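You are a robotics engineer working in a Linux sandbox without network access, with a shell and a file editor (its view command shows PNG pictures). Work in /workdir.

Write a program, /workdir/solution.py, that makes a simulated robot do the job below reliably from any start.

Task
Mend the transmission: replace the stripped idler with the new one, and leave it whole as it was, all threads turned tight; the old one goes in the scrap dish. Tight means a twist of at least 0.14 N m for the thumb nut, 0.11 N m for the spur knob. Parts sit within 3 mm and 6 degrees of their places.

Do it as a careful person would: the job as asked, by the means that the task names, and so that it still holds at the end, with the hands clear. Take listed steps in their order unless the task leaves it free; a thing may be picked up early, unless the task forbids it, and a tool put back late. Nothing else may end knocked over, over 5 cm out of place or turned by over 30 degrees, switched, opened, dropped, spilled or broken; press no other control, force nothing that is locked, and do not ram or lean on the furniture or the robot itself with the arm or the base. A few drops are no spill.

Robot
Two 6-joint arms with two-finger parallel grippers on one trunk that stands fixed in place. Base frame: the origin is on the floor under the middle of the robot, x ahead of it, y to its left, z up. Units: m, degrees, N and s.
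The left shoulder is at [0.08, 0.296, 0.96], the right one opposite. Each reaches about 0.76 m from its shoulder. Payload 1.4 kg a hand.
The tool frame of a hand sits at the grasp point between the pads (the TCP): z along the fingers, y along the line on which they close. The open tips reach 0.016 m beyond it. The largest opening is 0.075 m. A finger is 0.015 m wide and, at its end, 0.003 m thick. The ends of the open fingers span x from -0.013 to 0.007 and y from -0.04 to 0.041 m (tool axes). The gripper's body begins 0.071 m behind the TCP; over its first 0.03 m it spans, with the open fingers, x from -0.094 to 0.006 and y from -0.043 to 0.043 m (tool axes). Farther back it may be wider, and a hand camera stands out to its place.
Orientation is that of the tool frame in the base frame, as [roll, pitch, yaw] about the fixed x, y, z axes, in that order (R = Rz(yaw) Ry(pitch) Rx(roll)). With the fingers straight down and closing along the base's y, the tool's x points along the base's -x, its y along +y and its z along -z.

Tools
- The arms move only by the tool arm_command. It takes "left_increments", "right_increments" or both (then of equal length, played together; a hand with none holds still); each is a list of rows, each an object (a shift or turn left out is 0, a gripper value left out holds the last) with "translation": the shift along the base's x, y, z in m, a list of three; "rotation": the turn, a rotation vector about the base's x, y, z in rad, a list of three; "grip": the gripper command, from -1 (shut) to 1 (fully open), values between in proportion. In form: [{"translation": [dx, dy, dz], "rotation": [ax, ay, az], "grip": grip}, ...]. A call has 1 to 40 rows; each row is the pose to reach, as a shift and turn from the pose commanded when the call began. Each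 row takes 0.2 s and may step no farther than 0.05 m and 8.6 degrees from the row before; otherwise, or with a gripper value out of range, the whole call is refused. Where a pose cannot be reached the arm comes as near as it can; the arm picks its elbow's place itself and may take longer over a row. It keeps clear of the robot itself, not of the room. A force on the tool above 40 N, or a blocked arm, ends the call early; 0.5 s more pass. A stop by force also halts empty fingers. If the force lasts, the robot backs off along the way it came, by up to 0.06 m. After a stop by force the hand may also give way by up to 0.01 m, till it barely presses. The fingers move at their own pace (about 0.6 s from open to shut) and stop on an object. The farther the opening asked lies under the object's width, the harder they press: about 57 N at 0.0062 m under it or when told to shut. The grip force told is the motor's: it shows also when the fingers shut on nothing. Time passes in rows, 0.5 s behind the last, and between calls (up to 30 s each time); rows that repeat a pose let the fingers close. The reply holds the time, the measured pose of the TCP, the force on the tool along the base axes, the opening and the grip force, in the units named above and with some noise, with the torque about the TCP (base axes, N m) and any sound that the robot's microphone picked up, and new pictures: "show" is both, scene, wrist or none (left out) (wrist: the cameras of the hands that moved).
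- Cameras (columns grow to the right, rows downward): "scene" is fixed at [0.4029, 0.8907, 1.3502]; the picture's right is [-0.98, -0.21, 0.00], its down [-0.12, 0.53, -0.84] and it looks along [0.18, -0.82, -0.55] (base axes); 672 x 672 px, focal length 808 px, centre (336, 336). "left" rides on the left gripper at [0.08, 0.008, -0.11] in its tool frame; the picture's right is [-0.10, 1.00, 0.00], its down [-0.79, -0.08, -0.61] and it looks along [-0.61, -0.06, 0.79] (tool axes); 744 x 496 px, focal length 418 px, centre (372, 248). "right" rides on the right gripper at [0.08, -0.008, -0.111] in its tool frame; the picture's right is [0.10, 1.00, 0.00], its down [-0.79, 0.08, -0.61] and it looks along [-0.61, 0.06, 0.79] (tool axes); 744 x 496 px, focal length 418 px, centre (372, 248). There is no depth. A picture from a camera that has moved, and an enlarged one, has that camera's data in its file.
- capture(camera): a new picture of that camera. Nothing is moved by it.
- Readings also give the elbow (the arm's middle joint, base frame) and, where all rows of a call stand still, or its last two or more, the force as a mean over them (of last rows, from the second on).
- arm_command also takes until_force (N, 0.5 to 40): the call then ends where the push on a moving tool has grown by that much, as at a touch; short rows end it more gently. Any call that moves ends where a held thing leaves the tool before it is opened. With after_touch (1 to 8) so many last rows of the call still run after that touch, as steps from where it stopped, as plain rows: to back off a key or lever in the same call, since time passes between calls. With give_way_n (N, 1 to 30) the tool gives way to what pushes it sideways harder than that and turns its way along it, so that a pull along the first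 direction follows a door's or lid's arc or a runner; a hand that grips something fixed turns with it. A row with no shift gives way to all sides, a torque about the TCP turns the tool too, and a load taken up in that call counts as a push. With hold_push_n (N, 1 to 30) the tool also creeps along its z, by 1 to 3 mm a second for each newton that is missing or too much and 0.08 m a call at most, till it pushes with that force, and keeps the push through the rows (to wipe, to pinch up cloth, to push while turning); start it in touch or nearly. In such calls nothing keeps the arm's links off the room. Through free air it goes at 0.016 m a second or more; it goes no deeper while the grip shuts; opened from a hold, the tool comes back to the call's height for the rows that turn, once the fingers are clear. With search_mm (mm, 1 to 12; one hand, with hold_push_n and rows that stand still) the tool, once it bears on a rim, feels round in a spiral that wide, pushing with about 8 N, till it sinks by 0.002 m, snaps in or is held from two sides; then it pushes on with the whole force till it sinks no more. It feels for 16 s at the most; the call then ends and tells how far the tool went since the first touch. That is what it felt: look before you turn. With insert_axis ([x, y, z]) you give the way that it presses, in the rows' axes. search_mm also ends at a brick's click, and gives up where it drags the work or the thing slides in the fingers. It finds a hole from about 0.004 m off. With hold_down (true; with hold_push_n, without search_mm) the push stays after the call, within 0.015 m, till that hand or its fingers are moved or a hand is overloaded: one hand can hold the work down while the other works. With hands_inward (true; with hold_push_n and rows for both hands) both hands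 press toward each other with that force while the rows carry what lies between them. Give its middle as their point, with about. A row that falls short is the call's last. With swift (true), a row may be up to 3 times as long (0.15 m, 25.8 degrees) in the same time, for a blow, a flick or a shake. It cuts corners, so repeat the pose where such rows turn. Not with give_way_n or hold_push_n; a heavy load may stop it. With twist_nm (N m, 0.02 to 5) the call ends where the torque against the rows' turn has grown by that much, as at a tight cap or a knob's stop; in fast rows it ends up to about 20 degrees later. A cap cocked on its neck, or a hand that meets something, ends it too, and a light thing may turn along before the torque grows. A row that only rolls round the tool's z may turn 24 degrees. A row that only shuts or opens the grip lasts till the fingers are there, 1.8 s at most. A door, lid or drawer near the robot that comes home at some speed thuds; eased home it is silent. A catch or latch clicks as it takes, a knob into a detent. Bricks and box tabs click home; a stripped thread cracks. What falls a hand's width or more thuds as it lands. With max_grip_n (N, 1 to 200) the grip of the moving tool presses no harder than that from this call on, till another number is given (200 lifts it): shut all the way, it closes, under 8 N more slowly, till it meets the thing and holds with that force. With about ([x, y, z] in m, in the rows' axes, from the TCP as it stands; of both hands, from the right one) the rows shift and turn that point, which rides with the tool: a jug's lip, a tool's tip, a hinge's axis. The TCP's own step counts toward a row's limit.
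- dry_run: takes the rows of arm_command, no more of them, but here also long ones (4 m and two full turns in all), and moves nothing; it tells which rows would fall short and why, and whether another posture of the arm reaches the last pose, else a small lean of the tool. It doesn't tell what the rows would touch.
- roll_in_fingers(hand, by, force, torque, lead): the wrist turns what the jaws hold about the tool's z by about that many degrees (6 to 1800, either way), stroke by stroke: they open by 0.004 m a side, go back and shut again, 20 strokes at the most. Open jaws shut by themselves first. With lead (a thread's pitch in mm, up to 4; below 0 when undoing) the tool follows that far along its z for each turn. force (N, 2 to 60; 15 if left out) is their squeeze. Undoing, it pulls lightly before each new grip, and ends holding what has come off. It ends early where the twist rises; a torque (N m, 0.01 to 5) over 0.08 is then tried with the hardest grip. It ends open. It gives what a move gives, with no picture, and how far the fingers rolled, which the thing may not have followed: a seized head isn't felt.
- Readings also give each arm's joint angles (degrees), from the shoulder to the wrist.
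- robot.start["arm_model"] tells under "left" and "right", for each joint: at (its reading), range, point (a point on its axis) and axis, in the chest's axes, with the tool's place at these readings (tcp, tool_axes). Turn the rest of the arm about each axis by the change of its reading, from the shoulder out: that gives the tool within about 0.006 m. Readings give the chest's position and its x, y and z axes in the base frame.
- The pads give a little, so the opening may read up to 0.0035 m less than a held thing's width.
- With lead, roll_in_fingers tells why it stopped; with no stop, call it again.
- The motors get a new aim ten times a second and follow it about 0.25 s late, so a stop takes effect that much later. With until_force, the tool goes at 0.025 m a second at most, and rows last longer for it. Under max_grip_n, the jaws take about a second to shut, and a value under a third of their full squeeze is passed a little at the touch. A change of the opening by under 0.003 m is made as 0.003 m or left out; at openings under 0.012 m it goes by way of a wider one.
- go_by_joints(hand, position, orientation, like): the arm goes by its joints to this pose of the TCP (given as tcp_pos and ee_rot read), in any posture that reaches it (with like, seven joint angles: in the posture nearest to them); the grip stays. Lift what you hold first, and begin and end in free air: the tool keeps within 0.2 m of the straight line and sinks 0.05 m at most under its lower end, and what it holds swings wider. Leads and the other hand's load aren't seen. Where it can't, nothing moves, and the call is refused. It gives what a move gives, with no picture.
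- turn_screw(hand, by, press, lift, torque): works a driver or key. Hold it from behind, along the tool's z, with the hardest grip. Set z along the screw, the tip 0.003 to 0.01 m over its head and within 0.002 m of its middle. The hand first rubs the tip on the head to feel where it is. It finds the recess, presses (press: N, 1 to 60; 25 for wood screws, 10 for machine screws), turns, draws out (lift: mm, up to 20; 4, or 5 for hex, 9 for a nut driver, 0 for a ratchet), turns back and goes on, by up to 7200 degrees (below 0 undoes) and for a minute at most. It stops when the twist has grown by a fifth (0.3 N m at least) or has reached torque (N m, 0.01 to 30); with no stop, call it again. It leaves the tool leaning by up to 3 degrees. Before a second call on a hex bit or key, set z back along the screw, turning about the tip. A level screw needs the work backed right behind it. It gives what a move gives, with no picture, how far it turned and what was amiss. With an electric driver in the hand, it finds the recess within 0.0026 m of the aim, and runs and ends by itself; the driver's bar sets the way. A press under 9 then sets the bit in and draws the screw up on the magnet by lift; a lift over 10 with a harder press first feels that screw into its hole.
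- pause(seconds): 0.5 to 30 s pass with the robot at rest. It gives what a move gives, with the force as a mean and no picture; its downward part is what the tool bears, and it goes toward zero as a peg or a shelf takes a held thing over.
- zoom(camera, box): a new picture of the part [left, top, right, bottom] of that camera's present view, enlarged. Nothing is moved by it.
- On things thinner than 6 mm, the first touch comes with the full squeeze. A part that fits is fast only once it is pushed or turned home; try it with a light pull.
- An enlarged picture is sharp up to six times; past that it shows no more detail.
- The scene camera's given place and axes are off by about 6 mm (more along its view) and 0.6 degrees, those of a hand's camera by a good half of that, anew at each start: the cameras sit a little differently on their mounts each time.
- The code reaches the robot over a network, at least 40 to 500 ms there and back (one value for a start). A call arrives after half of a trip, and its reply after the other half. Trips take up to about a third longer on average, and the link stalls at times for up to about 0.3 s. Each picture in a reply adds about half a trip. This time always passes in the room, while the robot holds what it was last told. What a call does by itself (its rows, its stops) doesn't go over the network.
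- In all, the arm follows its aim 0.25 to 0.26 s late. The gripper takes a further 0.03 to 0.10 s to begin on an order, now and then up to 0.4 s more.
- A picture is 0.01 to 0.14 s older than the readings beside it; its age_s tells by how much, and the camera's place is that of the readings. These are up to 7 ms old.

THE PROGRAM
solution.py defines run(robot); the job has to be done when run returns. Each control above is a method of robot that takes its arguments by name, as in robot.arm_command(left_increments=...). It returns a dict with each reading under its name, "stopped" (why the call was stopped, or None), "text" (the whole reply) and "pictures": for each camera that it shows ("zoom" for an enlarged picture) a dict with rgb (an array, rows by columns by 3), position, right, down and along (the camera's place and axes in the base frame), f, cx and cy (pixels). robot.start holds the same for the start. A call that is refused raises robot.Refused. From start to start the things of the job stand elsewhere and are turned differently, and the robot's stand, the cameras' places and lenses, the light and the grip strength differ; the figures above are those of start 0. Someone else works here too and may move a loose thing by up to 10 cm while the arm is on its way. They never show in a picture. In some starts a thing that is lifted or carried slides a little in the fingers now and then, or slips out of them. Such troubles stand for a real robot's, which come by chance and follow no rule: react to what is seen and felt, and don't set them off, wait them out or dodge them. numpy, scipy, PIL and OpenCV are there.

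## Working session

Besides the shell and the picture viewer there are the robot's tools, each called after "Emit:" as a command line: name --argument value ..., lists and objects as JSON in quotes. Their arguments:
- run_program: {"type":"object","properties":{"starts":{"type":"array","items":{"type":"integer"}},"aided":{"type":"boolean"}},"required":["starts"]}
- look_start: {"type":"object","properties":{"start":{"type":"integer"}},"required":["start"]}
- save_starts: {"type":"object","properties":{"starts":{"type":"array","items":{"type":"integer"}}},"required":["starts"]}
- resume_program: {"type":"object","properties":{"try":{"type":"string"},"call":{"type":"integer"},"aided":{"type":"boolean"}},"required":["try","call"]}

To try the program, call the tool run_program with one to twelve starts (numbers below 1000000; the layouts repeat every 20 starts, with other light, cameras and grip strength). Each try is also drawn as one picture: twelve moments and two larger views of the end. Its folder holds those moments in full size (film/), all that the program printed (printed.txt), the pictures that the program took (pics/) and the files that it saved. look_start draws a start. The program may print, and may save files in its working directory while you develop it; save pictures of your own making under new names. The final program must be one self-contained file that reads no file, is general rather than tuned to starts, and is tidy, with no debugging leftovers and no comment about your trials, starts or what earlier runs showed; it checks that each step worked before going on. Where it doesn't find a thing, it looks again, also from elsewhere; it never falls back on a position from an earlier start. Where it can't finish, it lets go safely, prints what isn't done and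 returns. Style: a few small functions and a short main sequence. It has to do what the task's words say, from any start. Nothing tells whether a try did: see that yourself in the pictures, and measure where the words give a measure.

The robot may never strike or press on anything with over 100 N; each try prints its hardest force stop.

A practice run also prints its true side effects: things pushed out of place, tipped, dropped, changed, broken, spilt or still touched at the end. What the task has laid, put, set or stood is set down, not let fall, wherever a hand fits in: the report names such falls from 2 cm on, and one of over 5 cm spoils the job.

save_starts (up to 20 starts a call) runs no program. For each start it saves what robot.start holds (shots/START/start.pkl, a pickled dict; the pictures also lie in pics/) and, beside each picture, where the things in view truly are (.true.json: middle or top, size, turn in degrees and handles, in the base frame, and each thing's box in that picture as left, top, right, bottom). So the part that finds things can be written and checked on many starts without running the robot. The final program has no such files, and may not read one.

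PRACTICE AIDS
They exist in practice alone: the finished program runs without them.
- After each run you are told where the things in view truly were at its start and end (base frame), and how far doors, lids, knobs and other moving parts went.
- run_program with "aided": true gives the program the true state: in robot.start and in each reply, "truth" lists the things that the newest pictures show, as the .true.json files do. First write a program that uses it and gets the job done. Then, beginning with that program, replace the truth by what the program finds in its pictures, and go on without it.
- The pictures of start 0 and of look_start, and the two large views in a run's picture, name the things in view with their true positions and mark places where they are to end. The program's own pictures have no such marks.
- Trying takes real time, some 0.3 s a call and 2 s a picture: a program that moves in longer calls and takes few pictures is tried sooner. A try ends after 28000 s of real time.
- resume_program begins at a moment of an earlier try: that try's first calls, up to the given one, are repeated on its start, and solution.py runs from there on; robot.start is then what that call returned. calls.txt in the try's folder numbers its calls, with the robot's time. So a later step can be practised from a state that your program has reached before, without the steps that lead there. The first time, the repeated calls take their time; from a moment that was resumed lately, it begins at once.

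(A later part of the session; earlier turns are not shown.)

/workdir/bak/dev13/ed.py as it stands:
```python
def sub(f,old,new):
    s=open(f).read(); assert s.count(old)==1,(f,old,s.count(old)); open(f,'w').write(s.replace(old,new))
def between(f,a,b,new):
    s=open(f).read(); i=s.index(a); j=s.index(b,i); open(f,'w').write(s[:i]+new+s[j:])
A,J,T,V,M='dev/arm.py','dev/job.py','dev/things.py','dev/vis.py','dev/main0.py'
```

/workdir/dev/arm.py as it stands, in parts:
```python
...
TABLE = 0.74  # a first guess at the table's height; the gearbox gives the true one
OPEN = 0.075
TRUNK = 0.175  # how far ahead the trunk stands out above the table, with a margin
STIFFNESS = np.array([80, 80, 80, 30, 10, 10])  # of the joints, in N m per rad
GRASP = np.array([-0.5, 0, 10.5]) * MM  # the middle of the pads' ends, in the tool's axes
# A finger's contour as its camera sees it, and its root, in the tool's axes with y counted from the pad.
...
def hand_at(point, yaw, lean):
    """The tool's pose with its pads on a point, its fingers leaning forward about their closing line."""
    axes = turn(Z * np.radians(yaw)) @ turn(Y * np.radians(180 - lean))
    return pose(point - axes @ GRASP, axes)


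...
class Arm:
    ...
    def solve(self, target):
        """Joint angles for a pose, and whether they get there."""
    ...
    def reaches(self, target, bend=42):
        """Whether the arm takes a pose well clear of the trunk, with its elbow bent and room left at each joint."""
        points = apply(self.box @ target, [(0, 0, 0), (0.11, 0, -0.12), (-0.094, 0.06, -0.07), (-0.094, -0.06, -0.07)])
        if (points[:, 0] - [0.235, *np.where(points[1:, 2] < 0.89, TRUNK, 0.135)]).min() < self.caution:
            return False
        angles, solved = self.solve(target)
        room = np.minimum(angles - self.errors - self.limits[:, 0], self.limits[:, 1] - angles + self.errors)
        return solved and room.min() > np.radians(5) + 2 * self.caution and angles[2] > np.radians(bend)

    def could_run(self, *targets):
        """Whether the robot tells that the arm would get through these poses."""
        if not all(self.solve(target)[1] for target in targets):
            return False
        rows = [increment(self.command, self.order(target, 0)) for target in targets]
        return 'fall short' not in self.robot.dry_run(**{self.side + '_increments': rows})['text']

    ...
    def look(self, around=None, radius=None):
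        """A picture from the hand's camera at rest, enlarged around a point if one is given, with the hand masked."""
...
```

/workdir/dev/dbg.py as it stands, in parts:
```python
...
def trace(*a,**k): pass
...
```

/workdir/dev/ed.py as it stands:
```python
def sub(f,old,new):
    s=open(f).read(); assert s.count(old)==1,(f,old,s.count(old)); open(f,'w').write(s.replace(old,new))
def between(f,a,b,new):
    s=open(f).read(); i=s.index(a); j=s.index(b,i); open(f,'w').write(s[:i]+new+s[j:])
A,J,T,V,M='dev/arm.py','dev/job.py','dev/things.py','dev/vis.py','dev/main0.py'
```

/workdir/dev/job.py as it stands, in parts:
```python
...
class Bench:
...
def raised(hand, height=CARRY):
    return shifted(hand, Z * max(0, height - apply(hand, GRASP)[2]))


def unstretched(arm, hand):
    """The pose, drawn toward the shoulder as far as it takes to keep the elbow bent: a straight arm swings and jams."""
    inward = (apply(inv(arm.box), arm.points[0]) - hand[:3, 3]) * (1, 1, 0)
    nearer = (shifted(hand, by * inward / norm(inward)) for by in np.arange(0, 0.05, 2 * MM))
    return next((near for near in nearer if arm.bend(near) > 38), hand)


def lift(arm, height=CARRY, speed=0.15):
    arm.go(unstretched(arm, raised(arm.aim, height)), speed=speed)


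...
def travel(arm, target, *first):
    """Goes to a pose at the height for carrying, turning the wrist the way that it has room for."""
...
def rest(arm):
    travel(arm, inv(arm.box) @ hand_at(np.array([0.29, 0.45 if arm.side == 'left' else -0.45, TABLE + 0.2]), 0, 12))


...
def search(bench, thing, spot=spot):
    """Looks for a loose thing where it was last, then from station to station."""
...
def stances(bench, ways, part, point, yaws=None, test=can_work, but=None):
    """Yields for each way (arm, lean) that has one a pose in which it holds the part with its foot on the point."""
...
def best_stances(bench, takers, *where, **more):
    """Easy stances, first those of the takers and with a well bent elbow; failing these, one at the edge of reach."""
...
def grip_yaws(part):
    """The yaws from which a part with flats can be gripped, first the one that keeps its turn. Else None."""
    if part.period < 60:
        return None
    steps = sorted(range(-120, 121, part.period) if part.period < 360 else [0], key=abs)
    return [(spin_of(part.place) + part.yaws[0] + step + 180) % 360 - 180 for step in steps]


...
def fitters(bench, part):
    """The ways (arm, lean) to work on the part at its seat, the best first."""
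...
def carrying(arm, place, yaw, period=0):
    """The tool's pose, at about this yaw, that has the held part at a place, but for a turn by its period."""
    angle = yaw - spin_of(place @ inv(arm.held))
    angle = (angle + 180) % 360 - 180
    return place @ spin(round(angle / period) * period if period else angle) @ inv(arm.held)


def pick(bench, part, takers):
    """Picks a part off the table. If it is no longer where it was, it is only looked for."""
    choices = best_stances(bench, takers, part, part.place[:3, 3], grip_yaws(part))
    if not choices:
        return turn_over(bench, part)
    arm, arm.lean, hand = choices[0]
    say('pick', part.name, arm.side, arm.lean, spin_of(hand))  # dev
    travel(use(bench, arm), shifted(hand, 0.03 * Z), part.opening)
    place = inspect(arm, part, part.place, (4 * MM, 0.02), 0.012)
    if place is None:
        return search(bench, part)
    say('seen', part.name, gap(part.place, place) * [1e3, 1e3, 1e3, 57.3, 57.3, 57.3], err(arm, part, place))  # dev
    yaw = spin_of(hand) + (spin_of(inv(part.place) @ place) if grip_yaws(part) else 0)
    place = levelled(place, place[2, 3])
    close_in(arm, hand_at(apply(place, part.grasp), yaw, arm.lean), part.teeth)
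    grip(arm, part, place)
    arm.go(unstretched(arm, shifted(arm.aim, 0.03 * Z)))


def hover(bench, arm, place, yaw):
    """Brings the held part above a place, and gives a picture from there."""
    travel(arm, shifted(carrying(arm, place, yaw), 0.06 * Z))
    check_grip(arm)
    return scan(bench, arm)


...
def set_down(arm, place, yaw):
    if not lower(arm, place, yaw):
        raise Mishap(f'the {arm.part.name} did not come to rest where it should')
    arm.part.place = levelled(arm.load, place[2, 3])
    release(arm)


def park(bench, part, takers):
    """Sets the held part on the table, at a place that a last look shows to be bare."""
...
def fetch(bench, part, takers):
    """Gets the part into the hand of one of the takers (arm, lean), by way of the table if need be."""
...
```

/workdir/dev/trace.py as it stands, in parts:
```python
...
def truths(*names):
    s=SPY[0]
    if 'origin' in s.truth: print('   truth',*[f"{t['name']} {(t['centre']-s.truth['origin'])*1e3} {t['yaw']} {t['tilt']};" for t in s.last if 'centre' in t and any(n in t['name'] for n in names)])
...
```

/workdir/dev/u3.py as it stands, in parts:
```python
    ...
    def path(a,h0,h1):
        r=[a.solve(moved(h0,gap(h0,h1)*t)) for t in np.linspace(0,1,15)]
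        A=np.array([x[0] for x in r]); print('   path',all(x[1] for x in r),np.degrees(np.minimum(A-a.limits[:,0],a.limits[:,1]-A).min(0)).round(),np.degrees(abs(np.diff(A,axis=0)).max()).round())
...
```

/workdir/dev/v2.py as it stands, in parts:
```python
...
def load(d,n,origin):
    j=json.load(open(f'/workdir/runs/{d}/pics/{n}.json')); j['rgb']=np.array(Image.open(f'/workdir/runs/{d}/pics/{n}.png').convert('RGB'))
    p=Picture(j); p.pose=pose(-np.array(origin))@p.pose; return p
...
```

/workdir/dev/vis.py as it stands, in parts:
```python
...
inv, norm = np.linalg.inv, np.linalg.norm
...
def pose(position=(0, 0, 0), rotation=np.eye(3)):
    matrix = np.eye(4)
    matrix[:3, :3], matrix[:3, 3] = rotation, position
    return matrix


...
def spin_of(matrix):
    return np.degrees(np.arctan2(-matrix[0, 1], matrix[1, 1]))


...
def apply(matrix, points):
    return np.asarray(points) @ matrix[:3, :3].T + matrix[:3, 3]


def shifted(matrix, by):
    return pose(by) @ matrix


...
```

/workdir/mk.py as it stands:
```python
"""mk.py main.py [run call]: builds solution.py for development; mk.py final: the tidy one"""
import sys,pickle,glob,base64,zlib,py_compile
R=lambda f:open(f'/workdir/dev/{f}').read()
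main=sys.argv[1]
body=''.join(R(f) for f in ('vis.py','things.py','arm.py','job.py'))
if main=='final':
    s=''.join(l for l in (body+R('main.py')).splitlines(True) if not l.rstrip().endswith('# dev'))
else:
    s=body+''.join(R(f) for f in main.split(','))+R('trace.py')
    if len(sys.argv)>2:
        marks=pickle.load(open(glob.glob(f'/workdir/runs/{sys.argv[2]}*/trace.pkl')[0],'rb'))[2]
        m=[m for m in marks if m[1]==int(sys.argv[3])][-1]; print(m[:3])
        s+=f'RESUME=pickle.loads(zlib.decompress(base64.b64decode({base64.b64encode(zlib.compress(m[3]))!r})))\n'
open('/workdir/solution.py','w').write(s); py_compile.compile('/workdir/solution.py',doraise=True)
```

```bash
cd /workdir && f=$(ls -d runs/*_start207 | tail -1)/log.txt; grep -E "==|MISHAP|pick|down |found|truth|FAILED" $f | sed -E 's/\| l t.*//; s/ +/ /g' | cut -c1-130 | head -60
```

```text
[518] == step 13
[518] pick right thumb nut left -40 30.0
[523] found right thumb nut [-54.9 163.8 0. ] 29.8 0.0 err [ 2.1 -2.2 0.5] yaw 157.0 tilt 0
[523] pick right thumb nut left -40 45.0
[539] == holding right thumb nut
[547] down right thumb nut [-179.2 117.3 6. ] [13. 9.3 5.6 4.5 4.5 4.9] 
 truth spur gear [-105. -11. 7.] -90.0 0; thumb nut [ 0. 70. 53.] -51.0 0; thumb nut [-177. 119. 7.] 108.0 0; spur knob [-105. 50.
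[552] == step 14
[552] pick right thumb nut left 20 -75.0
[557] found right thumb nut [-176.1 118.7 0. ] 29.8 0.0 err [ 0.9 -0.3 0.5] yaw 108.0 tilt 0
[563] pick right thumb nut left -35 -0.0
[581] down right thumb nut [-92.7 92.4 1.9] [13.1 8.9 5.3 1.8 1.6 1.3 1.2] 
[583] pick right thumb nut left 20 -60.0
[594] == holding right thumb nut
[602] == over right thumb nut
 truth thumb nut [ 0. 70. 53.] -51.0 0; thumb nut [ 0. -70. 59.] -150.0 0;
 truth thumb nut [ 0. 70. 53.] -51.0 0; thumb nut [ 0. -70. 59.] -150.0 0;
 truth thumb nut [ 0. 70. 53.] -51.0 0; thumb nut [ 0. -70. 53.] -180.0 0;
[684] == step 15
[684] pick spur gear left 20 -61.3
[705] down spur gear [-103.5 -10.5 -0.4] [12.6 9. 5.7 2.2 -0.5 -0.8 -0.9] 
[707] pick spur gear left 20 -76.3
[730] down spur gear [-104.8 -11.8 -1. ] [13.8 9.9 5.5 1.3 -1.2 -1.6] 
[732] pick spur gear left 20 -76.5
[752] down spur gear [-105.3 -10.4 -0.9] [13.7 9.1 5.5 0.9 -1.3 -1.7 -1.8] 
[754] pick spur gear left 20 -76.0
[778] down spur gear [-104.2 -10.8 -1. ] [14.1 9.4 5.5 0.8 -1.3 -1.5] 
[780] pick spur gear left 20 -76.1
[803] down spur gear [-103.9 -10.5 -0.9] [13.9 9.8 5.2 1.5 -1.2 -1.5 -1.8] 
[805] pick spur gear left 20 -75.0
[826] down spur gear [-103.4 -10.6 -1.1] [14. 9.7 5.6 1.2 -1.1 -1.4 -1.9] 
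Trouble: the spur gear could not be picked up
[828] MISHAP the spur gear could not be picked up 
 truth top gear [ 0. 30. 40.] -90.0 0; idler [ 0. 7. 31.] -32.0 0; transmission cover [ 0. 0. 35.] -90.0 0; spur gear [-107. -12. 
[834] == recovered
[834] pick spur gear left 20 -77.0
[857] down spur gear [-104.2 -11.2 -1.1] [12.2 8.5 4.7 1.4 -1.2 -1.6 -1.8] 
[859] pick spur gear left 20 -76.5
[886] down spur gear [-104.3 -10.5 -1. ] [14.3 10.2 5.8 2.1 -1.1 -1.5 -1.8] 
[888] pick spur gear left 20 -75.8
[914] down spur gear [-103.8 -9.6 -1.4] [13. 9.6 4.7 1.3 -1.5 -1.8] 
[916] pick spur gear left 20 -76.2
[936] down spur gear [-103.6 -10. -1.2] [13.8 9.6 4.7 0.9 -1.4 -1.7 -1.9] 
[938] pick spur gear left 20 -75.1
[958] down spur gear [-103. -9.6 -1.1] [13.3 9.5 5.2 0.4 -1. -1.4 -2.1] 
[960] pick spur gear left 20 -75.1
[985] down spur gear [-103.5 -8.7 -0.8] [12.2 8.2 4.7 1.3 -1. -1.3] 
Trouble: the spur gear could not be picked up
[987] MISHAP the spur gear could not be picked up 
 truth top gear [ 0. 30. 40.] -90.0 0; idler [ 0. 7. 31.] -32.0 0; transmission cover [ 0. 0. 35.] -90.0 0; spur gear [-100. -7. 7
[995] == recovered
[995] pick spur gear left 20 -76.4
[1023] down spur gear [-103.6 -10.6 -1. ] [13.5 9.4 4.7 0.3 -1. -1.3 -1.9] 
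[1025] pick spur gear left 20 -75.2
[1053] down spur gear [-102.8 -10.3 -1.2] [13.4 9.8 5.3 1.7 -1.2 -1.5 -1.7] 
[1055] pick spur gear left 20 -74.7
[1082] down spur gear [-103.6 -10.7 -1.2] [12.3 8.2 4.8 1.2 -1.2 -1.5] 
[1084] pick spur gear left 20 -76.1
[1105] down spur gear [-103.5 -10.4 -1.2] [12.9 8.8 4.6 0.6 -1. -1.3 -1.9] 
[1107] pick spur gear left 20 -76.5
```

```bash
cd /workdir && cat > dev/x29.py <<'E'


def displace(bench, part, x, y, end_spin):
    old = part.place
    arm = fetch(bench, part, fitters(bench, part))
    at = lambda x, y: pose(apply(inv(arm.box), (x, y, TABLE)) * (1, 1, 0))
    hover(bench, arm, at(0.28, 0.38), 0)
    set_down(arm, at(0.28, 0.38), 0)
    arm = fetch(bench, part, [(bench.left, -35)])
    travel(arm, shifted(carrying(arm, at(x, y), end_spin), 0.06 * Z))
    set_down(arm, at(x, y), end_spin)
    lift(arm)
    arm.look()
    truths(part.name)
    part.place = old
    travel(arm, hand_at(np.array([0, 0, 0.13]), -20, 20))


def plan(bench, _plan=plan):
    knob, spur, left_nut, right_nut = bench.parts[:4]
    p = _plan(bench)
    return [*p[:14], p[13], ('d', displace, spur, 0.174, 0.157, 25), p[14], ('d', displace, knob, 0.168, 0.12, 0), p[15]]
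E
python3 mk.py main.py,x29.py 093_start207 684
```

```text
('step 15', 684, 15)
```

Emit:
resume_program --try "093_start207" --call 684 --aided true

```text
start 207: the program ran to its end; ended at 1466 s after 88 calls; force stops 0; side effects: none; picture: runs/094_start207/film.png
truly, at the start (base frame, m): idler middle [0.324, -0.003, 0.749], turned 34.0 degrees; transmission cover middle [0.36, 0.152, 0.775], turned -90.0 degrees; spur gear middle [0.36, 0.182, 0.796], turned -90.0 degrees; thumb nut middle [0.36, 0.222, 0.793], turned -90.0 degrees; thumb nut middle [0.36, 0.082, 0.793], turned -90.0 degrees; spur knob middle [0.36, 0.182, 0.81], turned -90.0 degrees; gear scrap top [0.462, -0.045, 0.744], turned -99.0 degrees; scrap dish middle [0.462, -0.045, 0.752], turned -99.0 degrees; leaflet middle [0.639, 0.171, 0.873], turned -87.0 degrees
truly, at the end (base frame, m): top gear middle [0.36, 0.182, 0.78], turned -90.0 degrees; transmission cover middle [0.36, 0.152, 0.775], turned -90.0 degrees; spur gear middle [0.301, 0.306, 0.747], turned 44.0 degrees; thumb nut middle [0.36, 0.222, 0.793], turned -51.0 degrees; thumb nut middle [0.36, 0.082, 0.793], turned -175.0 degrees; stripped idler middle [0.464, -0.049, 0.753], turned -34.0 degrees; gear scrap top [0.462, -0.045, 0.744], turned -99.0 degrees
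left hand out of reach, approached as far as the arm can: row 3 (row 3: the arm would me
[717] MISHAP the left arm fell short 
[726] text: left hand out of reach, approached as far as the arm can: row 3 (row 3: the arm would me
[726] MISHAP the left arm fell short 
[735] text: left hand out of reach, approached as far as the arm can: row 3 (row 3: the arm would me
[735] MISHAP the left arm fell short 
[744] text: left hand out of reach, approached as far as the arm can: row 3 (row 3: the arm would me
[744] MISHAP the left arm fell short 
[753] text: left hand out of reach, approached as far as the arm can: row 3 (row 3: the arm would me
[753] MISHAP the left arm fell short 
FAILED at step 15
```

```bash
cd /workdir && f=$(ls -d runs/*_start207 | tail -1)/log.txt; grep -E "== step|MISHAP|pick|down |found|truth|FAILED" $f | sed -E 's/\| l t.*//; s/ +/ /g' | cut -c1-110 | head -34
```

```text
[684] == step 15
[684] pick spur gear left 20 -61.3
[699] MISHAP the left arm fell short 
 truth top gear [ 0. 30. 40.] -90.0 0; transmission cover [ 0. 0. 35.] -90.0 0; spur gear [-77. 229. 37.] -25.
[708] MISHAP the left arm fell short 
 truth top gear [ 0. 30. 40.] -90.0 0; transmission cover [ 0. 0. 35.] -90.0 0; spur gear [-77. 234. 39.] -30.
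[717] MISHAP the left arm fell short 
 truth top gear [ 0. 30. 40.] -90.0 0; transmission cover [ 0. 0. 35.] -90.0 0; spur gear [-77. 235. 40.] -30.
[726] MISHAP the left arm fell short 
 truth top gear [ 0. 30. 40.] -90.0 0; transmission cover [ 0. 0. 35.] -90.0 0; spur gear [-77. 235. 38.] -30.
[735] MISHAP the left arm fell short 
 truth top gear [ 0. 30. 40.] -90.0 0; transmission cover [ 0. 0. 35.] -90.0 0; spur gear [-76. 234. 38.] -30.
[744] MISHAP the left arm fell short 
 truth top gear [ 0. 30. 40.] -90.0 0; transmission cover [ 0. 0. 35.] -90.0 0; spur gear [-77. 234. 39.] -30.
[753] MISHAP the left arm fell short 
 truth top gear [ 0. 30. 40.] -90.0 0; transmission cover [ 0. 0. 35.] -90.0 0; spur gear [-77. 234. 39.] -30.
FAILED at step 15
[769] down spur gear [-58.3 153.8 -0.1] [12.9 8.6 4.7 1.1 -0.1 -0.4 -0.9] 
```

```bash
cd /workdir && python3 - <<'E'
import sys; sys.path.insert(0,'/workdir/dev')
from ed import *
sub('dev/x29.py',"""    hover(bench, arm, at(0.28, 0.38), 0)
    set_down(arm, at(0.28, 0.38), 0)
""","""    yaw = spin_of(next(stances(bench, [(arm, arm.lean)], part, at(0.33, 0.37)[:3, 3]))[2])
    hover(bench, arm, at(0.33, 0.37), yaw)
    set_down(arm, at(0.33, 0.37), yaw)
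    assert any(stances(bench, [(bench.left, -35)], part, part.place[:3, 3], grip_yaws(part)))
""")
E
python3 mk.py main.py,x29.py 093_start207 684
```

```text
('step 15', 684, 15)
```

Emit:
resume_program --try "093_start207" --call 684 --aided true

```text
start 207: the program ran to its end; ended at 1689 s after 519 calls; force stops 0; side effects: none; picture: runs/095_start207/film.png
truly, at the start (base frame, m): idler middle [0.324, -0.003, 0.749], turned 34.0 degrees; transmission cover middle [0.36, 0.152, 0.775], turned -90.0 degrees; spur gear middle [0.36, 0.182, 0.796], turned -90.0 degrees; thumb nut middle [0.36, 0.222, 0.793], turned -90.0 degrees; thumb nut middle [0.36, 0.082, 0.793], turned -90.0 degrees; spur knob middle [0.36, 0.182, 0.81], turned -90.0 degrees; gear scrap top [0.462, -0.045, 0.744], turned -99.0 degrees; scrap dish middle [0.462, -0.045, 0.752], turned -99.0 degrees; leaflet middle [0.639, 0.171, 0.873], turned -87.0 degrees
truly, at the end (base frame, m): top gear middle [0.36, 0.182, 0.78], turned -95.0 degrees; transmission cover middle [0.36, 0.152, 0.775], turned -90.0 degrees; spur gear middle [0.36, 0.182, 0.796], turned -91.0 degrees; thumb nut middle [0.36, 0.222, 0.793], turned -51.0 degrees; thumb nut middle [0.36, 0.082, 0.793], turned -175.0 degrees; spur knob middle [0.18, 0.121, 0.747], turned -162.0 degrees; stripped idler middle [0.464, -0.049, 0.753], turned -34.0 degrees; gear scrap top [0.462, -0.045, 0.744], turned -99.0 degrees
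ext: left hand out of reach, approached as far as the arm can: row 1 (row 1: the arm would me
[763] MISHAP the left arm fell short 
[847] text: the left forearm leant on something, up to 8 N
[848] text: the left forearm leant on something, up to 11 N
[849] text: the left forearm leant on something, up to 11 N
[850] text: the left forearm leant on something, up to 4 N
[902] MISHAP the spur knob is out of reach 
[951] MISHAP the spur knob is out of reach 
[1000] MISHAP the spur knob is out of reach 
[1049] MISHAP the spur knob is out of reach 
[1098] MISHAP the spur knob is out of reach 
[1147] MISHAP the spur knob is out of reach 
[1196] MISHAP the spur knob is out of reach 
FAILED at step 18
```

```bash
cd /workdir && f=$(ls -d runs/*_start207 | tail -1)/log.txt; grep -E "== step|MISHAP|pick|down |found|FAILED" $f | sed -E 's/\| l t.*//; s/ +/ /g' | cut -c1-100 | head -30
```

```text
[684] == step 15
[684] pick spur gear left 20 -61.3
[706] down spur gear [-25.9 218.9 -0.7] [15.6 11.2 7.8 3.2 -0.8 -1.3 -1.7] 
[708] pick spur gear left -35 78.7
[734] down spur gear [-180.7 5.7 3.2] [13.3 10.4 6.3 3.4 3.3 2.8 2.6] 
[739] == step 16
[739] pick spur gear left 20 -61.3
[744] found spur gear [-174.8 3.6 0. ] -1.3 0.0 err [ 1.2 0.6 -0. ] yaw -61.0 tilt 0
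[751] pick spur gear left -35 -1.3
[763] MISHAP the left arm fell short 
[781] down spur gear [-104.5 -7.1 -0.4] [14.3 9.7 6.6 2.3 -0.4 -0.7 -1.1 -1.6] 
[783] pick spur gear left 20 -88.5
[813] == step 17
[813] pick spur knob left 20 -75.0
[831] down spur knob [-26.3 224.5 0.1] [13. 8.8 6.2 1. 0. -0.4 -1. ] 
[833] pick spur knob left -35 60.0
[849] down spur knob [-183.1 -29.2 5.5] [12. 8.6 5.1 4.5 4.2 4. ] 
[854] == step 18
[854] pick spur knob left 20 -75.0
[859] found spur knob [-178.7 -30.8 0. ] 30.5 0.0 err [ 1.3 0.2 -0. ] yaw -162.0 tilt 0
[902] MISHAP the spur knob is out of reach 
[951] MISHAP the spur knob is out of reach 
[1000] MISHAP the spur knob is out of reach 
[1049] MISHAP the spur knob is out of reach 
[1098] MISHAP the spur knob is out of reach 
[1147] MISHAP the spur knob is out of reach 
[1196] MISHAP the spur knob is out of reach 
FAILED at step 18
```

```bash
cd /workdir && python3 - <<'E'
import pickle,re,numpy as np,collections
TR,log,marks=pickle.load(open('/workdir/runs/095_start207/trace.pkl','rb'))
c=collections.Counter()
for n,name,k,o in log:
    if name=='dry_run' and 859<n<903:
        m=re.search(r'(\w+) hand would fall short: row ([\d, ]+) \(row \d: (.*?); short by (\S+) m',o['text'])
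        c[(m[1],m[2],m[3][:34])]+=1
        if m[1]=='left' and m[2].startswith(('3','4')): print(n,m[2],m[3][:40],m[4])
    if n in(763,): print(o['text'].split('\n')[-1][:200] ,[l[:260] for l in o['text'].split('\n') if 'out of' in l],np.round(k['left_increments'][-1]['translation'],3),o['left_tcp_pos'])
for k,v in c.items(): print(k,v)
E
grep -n "def can_just_work" -A8 dev/job.py; grep -n "def stances" -A14 dev/job.py | grep -n dev
```

```text
stops so far: 1, the hardest at 40 N ["left hand out of reach, approached as far as the arm can: row 1 (row 1: the arm would meet the robot's body; short by 0.02 m and 0.0 degrees)"] [ 0.069 -0.017  0.029] [0.1829, 0.1476, 0.8001]
878 3 the arm would meet the robot's body 0.076
('left', '2, 3, 4', "the arm would meet the robot's bod") 27
('right', '2, 3, 4', "the arm would meet the robot's bod") 15
('left', '3', "the arm would meet the robot's bod") 1
55:def can_just_work(arm, hand):
56-    """Whether the robot itself finds a pose in reach, with some play, and the camera is ahead of the trunk there."""
57-    sides = (shifted(hand, np.array([side, 0, -1]) * (5 * MM + arm.caution)) for side in (-1, 1))
58-    start = unstretched(arm, raised(arm.aim))
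59-    return (arm.box @ hand @ arm.lens)[0, 3] > TRUNK and arm.could_run(start, raised(hand), *sides)
60-
61-
62-def travel(arm, target, *first):
63-    """Goes to a pose at the height for carrying, turning the wrist the way that it has room for."""
```

```bash
cd /workdir && cat > dev/x27.py <<'E'


def run(robot):
    bench = Bench(robot)
    knob = bench.parts[0]
    rest(bench.right)
    arm = bench.left
    travel(arm, hand_at(np.array([0.36, 0.15, 0.13]), -20, 20))
    for x in (0.165, 0.18, 0.2):
        print('POINT x', x)
        for lean in (-25, -35, -40):
            line = ''
            for y in (0.0, 0.06, 0.12, 0.2, 0.27, 0.35):
                for yaw in range(-45, 46, 15):
                    hand = hand_at(np.array([x, y, 0]) + knob.grasp, yaw, lean)
                    if not arm.solve(hand)[1]:
                        line += ' '
                        continue
                    ahead = shifted(raised(hand), (0.235 - x) * X)
                    if not arm.could_run(ahead, shifted(hand, 0.03 * Z), shifted(hand, -0.005 * (X + Z))):
                        line += '.'
                    else:
                        line += 'O' if arm.could_run(ahead, shifted(hand, 0.03 * Z), raised(hand)) else 'a'
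                line += '|'
            print(f'{lean:4d} |{line}')
E
python3 mk.py main.py,x27.py
```

```text
(no output)
```

Emit:
run_program --starts '[207]' --aided true

```text
start 207: the program ran to its end; ended at 92 s after 527 calls; force stops 0; side effects: none; picture: runs/096_start207/film.png
truly, at the start (base frame, m): idler middle [0.324, -0.003, 0.749], turned 34.0 degrees; transmission cover middle [0.36, 0.152, 0.775], turned -90.0 degrees; spur gear middle [0.36, 0.182, 0.796], turned -90.0 degrees; thumb nut middle [0.36, 0.222, 0.793], turned -90.0 degrees; thumb nut middle [0.36, 0.082, 0.793], turned -90.0 degrees; spur knob middle [0.36, 0.182, 0.81], turned -90.0 degrees; gear scrap top [0.462, -0.045, 0.744], turned -99.0 degrees; scrap dish middle [0.462, -0.045, 0.752], turned -99.0 degrees; leaflet middle [0.639, 0.171, 0.873], turned -87.0 degrees
truly, at the end (base frame, m): idler middle [0.324, -0.003, 0.749], turned 34.0 degrees; transmission cover middle [0.36, 0.152, 0.775], turned -90.0 degrees; spur gear middle [0.36, 0.182, 0.796], turned -90.0 degrees; thumb nut middle [0.36, 0.222, 0.793], turned -90.0 degrees; thumb nut middle [0.36, 0.082, 0.793], turned -90.0 degrees; spur knob middle [0.36, 0.182, 0.81], turned -90.0 degrees; gear scrap top [0.462, -0.045, 0.744], turned -99.0 degrees; scrap dish middle [0.462, -0.045, 0.752], turned -99.0 degrees; leaflet middle [0.639, 0.171, 0.873], turned -87.0 degrees
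```

```bash
cd /workdir && echo "     |y=0    |0.06   |0.12   |0.2    |0.27   |0.35   |"; grep -v '^\[' $(ls -d runs/*_start207 | tail -1)/log.txt | head -20
```

```text
     |y=0    |0.06   |0.12   |0.2    |0.27   |0.35   |
POINT x 0.165
 -25 |...a...|...a...|...a...|...a...|...a...|...a...|
 -35 |...a...|...a...|...a...|...a...|...a...|...a...|
 -40 | ..a...|...a...|...a...|...a...|...a...|...a...|
POINT x 0.18
 -25 |..aOa..|..aOa..|..aOa..|..aOa..|..aOa..|..aOa..|
 -35 |...Oa..|..aOa..|..aOa..|..aOa..|..aOa..|..aOa..|
 -40 | ..Oa..|...Oa..|..aOa..|..aOa..|..aOa..|..aOa..|
POINT x 0.2
 -25 |.OOOOOO|OOOOOOO|OOOOOOO|OOOOOOO|OOOOOOO|OOOOOOO|
 -35 |...OOOO|..OOOOO|OOOOOOO|OOOOOOO|OOOOOOO|OOOOOOO|
 -40 | ..OOOO|...OOOO|OOOOOOO|OOOOOOO|OOOOOOO|OOOOOOO|
```

```bash
cd /workdir && python3 - <<'E'
import sys; sys.path.insert(0,'/workdir/dev')
from ed import *
between(J,"def unstretched(arm, hand):","    inward = ",'''def off_trunk(arm, hand):
    """The pose, moved ahead if it is high and would bring the hand against the trunk."""
    return shifted(hand, X * max(0, NEAREST - (arm.box @ hand)[0, 3])) if apply(hand, GRASP)[2] > 0.06 else hand


def roomy(arm, hand):
    """The pose, kept off the trunk and near enough for the elbow to stay bent: a straight arm swings and jams."""
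    hand = off_trunk(arm, hand)
''')
s=open(J).read().replace('unstretched(','roomy('); open(J,'w').write(s)
sub(J,"""    start = roomy(arm, raised(arm.aim))
    return (arm.box @ hand @ arm.lens)[0, 3] > TRUNK and arm.could_run(start, raised(hand), *sides)
""","""    way = roomy(arm, raised(arm.aim)), off_trunk(arm, raised(hand)), shifted(hand, 0.03 * Z)
    return (arm.box @ hand @ arm.lens)[0, 3] > TRUNK and arm.could_run(*way, *sides)
""")
sub(A,"TRUNK = 0.175  # how far ahead the trunk stands out above the table, with a margin\n",
      "TRUNK = 0.175  # how far ahead the trunk stands out above the table, with a margin\nNEAREST = 0.235  # how far ahead the tool has room to lean and turn\n")
sub(A,"[0.235, *np.where","[NEAREST, *np.where")
sub(J,"""    choices = best_stances(bench, takers, part, part.place[:3, 3], grip_yaws(part))
    if not choices:
""","""    choices = best_stances(bench, takers, part, part.place[:3, 3], grip_yaws(part))
    if not choices and isinstance(part, Spur):  # the fingers can also turn it until they have its flats
        choices = best_stances(bench, takers, part, part.place[:3, 3])
    if not choices:
""")
between('dev/x29.py',"def plan(","    return [*p",'''def askew(bench, part, by):
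    global grip_yaws
    usual = grip_yaws
    grip_yaws = lambda part: [yaw + by for yaw in usual(part)]
    try:
        pick(bench, part, fitters(bench, part))
    finally:
        grip_yaws = usual
    park(bench, part, fitters(bench, part))


def plan(bench, _plan=plan):
    knob, spur, left_nut, right_nut = bench.parts[:4]
    p = _plan(bench)
''')
sub('dev/x29.py',"('d', displace, spur, 0.174, 0.157, 25), p[14], ('d', displace, knob, 0.168, 0.12, 0)","*(('a', askew, spur, by) for by in (15, -24, 30)), ('d', displace, spur, 0.167, 0.157, 0), p[14], ('d', displace, knob, 0.165, 0.12, 0)")
E
grep -n unstretched dev/*.py | head; python3 mk.py main.py,x29.py 093_start207 684
```

```text
('step 15', 684, 15)
```

Emit:
resume_program --try "093_start207" --call 684 --aided true

```text
start 207: the program ran to its end; ended at 1661 s after 464 calls; force stops 0; side effects: none; picture: runs/097_start207/film.png
truly, at the start (base frame, m): idler middle [0.324, -0.003, 0.749], turned 34.0 degrees; transmission cover middle [0.36, 0.152, 0.775], turned -90.0 degrees; spur gear middle [0.36, 0.182, 0.796], turned -90.0 degrees; thumb nut middle [0.36, 0.222, 0.793], turned -90.0 degrees; thumb nut middle [0.36, 0.082, 0.793], turned -90.0 degrees; spur knob middle [0.36, 0.182, 0.81], turned -90.0 degrees; gear scrap top [0.462, -0.045, 0.744], turned -99.0 degrees; scrap dish middle [0.462, -0.045, 0.752], turned -99.0 degrees; leaflet middle [0.639, 0.171, 0.873], turned -87.0 degrees
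truly, at the end (base frame, m): top gear middle [0.36, 0.182, 0.78], turned -90.0 degrees; transmission cover middle [0.36, 0.152, 0.775], turned -90.0 degrees; spur gear middle [0.169, 0.157, 0.747], turned -27.0 degrees; thumb nut middle [0.36, 0.222, 0.793], turned -51.0 degrees; thumb nut middle [0.36, 0.082, 0.793], turned -175.0 degrees; spur knob middle [0.255, 0.202, 0.747], turned 168.0 degrees; stripped idler middle [0.464, -0.049, 0.753], turned -34.0 degrees; gear scrap top [0.462, -0.045, 0.744], turned -99.0 degrees
[895] MISHAP the spur gear is out of reach 
[936] MISHAP the spur gear is out of reach 
[977] MISHAP the spur gear is out of reach 
[1018] MISHAP the spur gear is out of reach 
[1059] MISHAP the spur gear is out of reach 
[1100] MISHAP the spur gear is out of reach 
[1141] MISHAP the spur gear is out of reach 
FAILED at step 19
```

```bash
cd /workdir && f=$(ls -d runs/*_start207 | tail -1)/log.txt; grep -E "== step|MISHAP|pick|grip spur gear|in hand spur gear|found|FAILED|leant" $f | sed -E 's/\| l t.* w / w /; s/ +/ /g' | cut -c1-105 | head -44
```

```text
[684] == step 15
[684] pick spur gear left 25 -106.3
[697] grip spur gear w 17.0 sq 53.8
[700] in hand spur gear 0.0 [ 0.2 0.2 -0.1 0.7 0. 9.6] err [-2.4 -2.1 -0.9] yaw -46.0 tilt 1
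[710] == step 16
[710] pick spur gear left 20 -100.0
[729] grip spur gear w 18.7 sq 53.7
[732] in hand spur gear 0.0 [-0.5 2.5 0.3 0.6 -0.7 -0.5] err [ 0.7 -1. -0.1] yaw -15.0 tilt 1
[743] == step 17
[743] pick spur gear left 20 -76.5
[760] grip spur gear w 18.7 sq 54.0
[763] in hand spur gear 0.0 [-0.2 1. -0.1 0.3 0.3 -1.3] err [ 0.3 -0.7 -0.8] yaw -10.0 tilt 1
[774] == step 18
[774] pick spur gear left 20 -101.4
[791] grip spur gear w 16.3 sq 53.9
[794] in hand spur gear 0.0 [-1.3 -0.3 -0.1 0.1 0.3 -0.2] err [ 2. 4. -1.5] yaw 111.0 tilt 1
[805] pick spur gear left -35 139.4
[819] grip spur gear w 16.3 sq 54.2
[834] == step 19
[834] pick spur gear left 20 -101.4
[839] found spur gear [-190.5 4.8 0. ] 78.6 0.0 err [ 0.5 -0.2 -0. ] yaw -27.0 tilt 0
[855] pick spur gear left -40 -15.0
[860] found spur gear [-194.8 6.8 0. ] 78.6 0.0 err [-3.8 1.8 -0. ] yaw -27.0 tilt 0
[895] MISHAP the spur gear is out of reach w 32.3 sq 0.0
[936] MISHAP the spur gear is out of reach w 44.2 sq 0.1
[977] MISHAP the spur gear is out of reach w 56.1 sq 0.0
[1018] MISHAP the spur gear is out of reach w 68.3 sq 0.0
[1059] MISHAP the spur gear is out of reach w 75.1 sq 0.1
[1100] MISHAP the spur gear is out of reach w 75.1 sq 0.0
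[1141] MISHAP the spur gear is out of reach w 75.1 sq 0.0
FAILED at step 19
```

```bash
cd /workdir && awk -F'[][]' '$2>=855 && $2<=860' runs/097_start207/log.txt | cut -c1-130; python3 - <<'E'
import pickle,numpy as np,cv2
TR,log,marks=pickle.load(open('/workdir/runs/097_start207/trace.pkl','rb'))
ims=[cv2.resize(cv2.imdecode(t['png'],1),(372,248)) for t in TR if 856<=t['call']<=860][:4]
cv2.imwrite('/workdir/sheet.png',cv2.convertScaleAbs(np.hstack(ims),alpha=1.3))
E
```

```text
[855] pick spur gear left -40 -15.0
[857] #26 n48 f1198 share 0.50 d [-5.4  1.7  2.5] [ 0.1  0.8 -0.4]
[859] #27 n2 f418 share 0.76 d [-0.4  0.2  2.1] [-0.   0.1  0. ]
[860] #28 n48 f2395 share 0.74 d [ 0.  -0.1  0.4] [-0.3  1.2 -0.2]
[860] #29 n2 f2395 share 0.77 d [-0.1  0.   0. ] [-0.1 -0.1 -0.6]
[860] found spur gear [-194.8    6.8    0. ] 78.6 0.0 err [-3.8  1.8 -0. ] yaw -27.0 tilt 0
```

View /workdir/sheet.png

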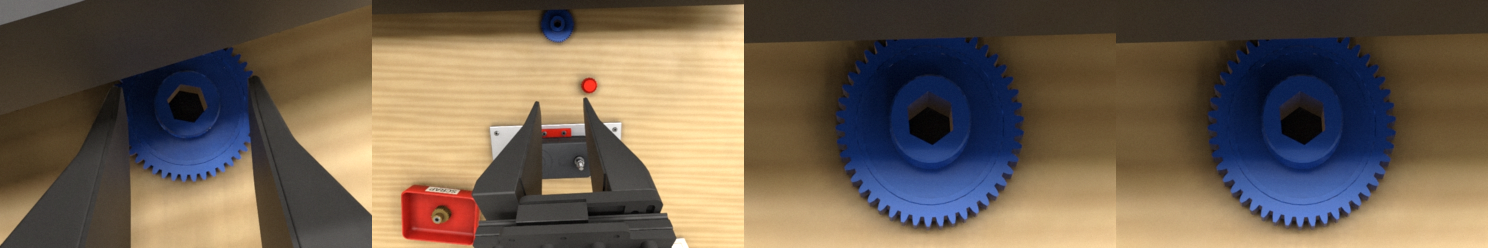

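```bash
cd /workdir && sed -i 's/spur, 0.167, 0.157, 0/spur, 0.175, 0.157, 0/; s/knob, 0.165, 0.12, 0/knob, 0.17, 0.12, 0/' dev/x29.py && python3 mk.py main.py,x29.py 097_start207 774
```

```text
('step 18', 774, 18)
```

Emit:
resume_program --try "097_start207" --call 774 --aided true

```text
start 207: the program ran to its end; ended at 1847 s after 584 calls; force stops 0; side effects: none; picture: runs/098_start207/film.png
truly, at the start (base frame, m): idler middle [0.324, -0.003, 0.749], turned 34.0 degrees; transmission cover middle [0.36, 0.152, 0.775], turned -90.0 degrees; spur gear middle [0.36, 0.182, 0.796], turned -90.0 degrees; thumb nut middle [0.36, 0.222, 0.793], turned -90.0 degrees; thumb nut middle [0.36, 0.082, 0.793], turned -90.0 degrees; spur knob middle [0.36, 0.182, 0.81], turned -90.0 degrees; gear scrap top [0.462, -0.045, 0.744], turned -99.0 degrees; scrap dish middle [0.462, -0.045, 0.752], turned -99.0 degrees; leaflet middle [0.639, 0.171, 0.873], turned -87.0 degrees
truly, at the end (base frame, m): transmission cover middle [0.36, 0.152, 0.775], turned -90.0 degrees; spur gear middle [0.36, 0.182, 0.796], turned -88.0 degrees; thumb nut middle [0.36, 0.222, 0.793], turned -51.0 degrees; thumb nut middle [0.36, 0.082, 0.793], turned -175.0 degrees; spur knob middle [0.181, 0.12, 0.747], turned 135.0 degrees; stripped idler middle [0.464, -0.049, 0.753], turned -34.0 degrees; gear scrap top [0.462, -0.045, 0.744], turned -99.0 degrees
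 arm would me
[864] MISHAP the left arm fell short 
[868] text: left hand out of reach, approached as far as the arm can: row 3 (row 3: the arm would me
[868] MISHAP the left arm fell short 
[993] text: the left forearm leant on something, up to 6 N
[994] text: the left forearm leant on something, up to 7 N
[995] text: the left forearm leant on something, up to 4 N
[1051] MISHAP the spur knob is out of reach 
[1101] MISHAP the spur knob is out of reach 
[1151] MISHAP the spur knob is out of reach 
[1201] MISHAP the spur knob is out of reach 
[1251] MISHAP the spur knob is out of reach 
[1301] MISHAP the spur knob is out of reach 
[1351] MISHAP the spur knob is out of reach 
FAILED at step 21
```

```bash
cd /workdir && f=$(ls -d runs/*_start207 | tail -1)/log.txt; grep -E "== step|MISHAP|pick|found|FAILED|leant" $f | sed -E 's/\| l t.* w / w /; s/ +/ /g' | cut -c1-105 | head -30
```

```text
[774] == step 18
[774] pick spur gear left 20 -101.4
[806] pick spur gear left -35 137.9
[830] == step 19
[830] pick spur gear left 20 -101.4
[835] found spur gear [-184.7 5.5 0. ] 78.6 0.0 err [ 0.3 -0.5 -0. ] yaw -28.0 tilt 0
[852] pick spur gear left -40 -15.0
[864] MISHAP the left arm fell short w 18.7 sq 53.7
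[868] MISHAP the left arm fell short w 18.7 sq 53.8
[888] pick spur gear left 20 71.6
[929] == step 20
[929] pick spur knob right 20 60.0
[954] pick spur knob left 20 -30.0
[978] pick spur knob left -35 60.0
[993] text: the left forearm leant on something, up to 6 N
[994] text: the left forearm leant on something, up to 7 N
[995] text: the left forearm leant on something, up to 4 N
[999] == step 21
[999] pick spur knob right 20 60.0
[1007] found spur knob [-178.8 -32.1 0. ] 30.5 0.0 err [ 0.2 -0.1 -0. ] yaw 135.0 tilt 0
[1051] MISHAP the spur knob is out of reach | r t1743 pads [-108.6 -78.6 173. ] lag [ 0.1 1.2 -0.6] -0.2 
[1101] MISHAP the spur knob is out of reach | r t1759 pads [-108.9 -80. 172. ] lag [-0.2 -0.3 -1.6] -0.3 
[1151] MISHAP the spur knob is out of reach | r t1773 pads [-109.4 -80. 171.9] lag [-0.7 -0.3 -1.6] -0.2 
[1201] MISHAP the spur knob is out of reach | r t1788 pads [-109.2 -79.6 172. ] lag [-0.4 0.1 -1.6] -0.2 
[1251] MISHAP the spur knob is out of reach | r t1802 pads [-109.1 -79.7 172. ] lag [-0.4 -0.1 -1.6] -0.2
[1301] MISHAP the spur knob is out of reach | r t1816 pads [-109.1 -79.9 172. ] lag [-0.4 -0.3 -1.6] -0.2
[1351] MISHAP the spur knob is out of reach | r t1830 pads [-109.2 -80.1 172.1] lag [-0.4 -0.4 -1.5] -0.2
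FAILED at step 21
```

```bash
cd /workdir; ls; ls dev bak; wc -l dev/vis.py dev/things.py dev/arm.py dev/job.py dev/main.py; cp bak/final_086.py solution.py; echo restored
```

```text
__pycache__
bak
dev
kin.py
mk.py
mk.sh
mont.py
old
pics
runs
sheet.png
shots
solution.py
start0
bak:
dev1
dev10
dev11
dev12
dev13
dev2
dev3
dev4
dev5
dev6
dev7
dev8
dev9
final_030.py
final_043.py
final_046.py
final_054.py
final_059.py
final_068.py
final_073.py
final_086.py

dev:
arm.py
armerr.py
ba.py
dbg.py
drop.py
drop2.py
e1.py
e2.py
e3.py
e4.py
e5.py
e6.py
e7.py
ed.py
f1.py
f2.py
f3.py
f4.py
fing.py
fitmodel.py
g1.py
g2.py
g3.py
g4.py
g5.py
g6.py
g7.py
g8.py
g9.py
h1.py
h10.py
h11.py
h12.py
h13.py
h14.py
h15.py
h16.py
h17.py
h2.py
h3.py
h4.py
h5.py
h6.py
h7.py
h8.py
h9.py
job.py
k1.py
k2.py
k3.py
k4.py
k5.py
k6.py
lagan.py
lib0.py
main.py
main0.py
model.py
parts0.py
pfit.py
pio.py
sheet.py
things.py
trace.py
u1.py
u10.py
u11.py
u12.py
u2.py
u3.py
u4.py
u5.py
u6.py
u7.py
u8.py
u9.py
v1.py
v2.py
v3.py
vis.py
x1.py
x11.py
x12.py
x13.py
x14.py
x15.py
x16.py
x17.py
x18.py
x19.py
x2.py
x20.py
x21.py
x22.py
x23.py
x24.py
x25.py
x26.py
x27.py
x28.py
x29.py
x3.py
x4.py
x5.py
x6.py
x7.py
x8.py
x9.py
  313 dev/vis.py
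   97 dev/things.py
  213 dev/arm.py
  893 dev/job.py
   66 dev/main.py
 1582 total
restored
```

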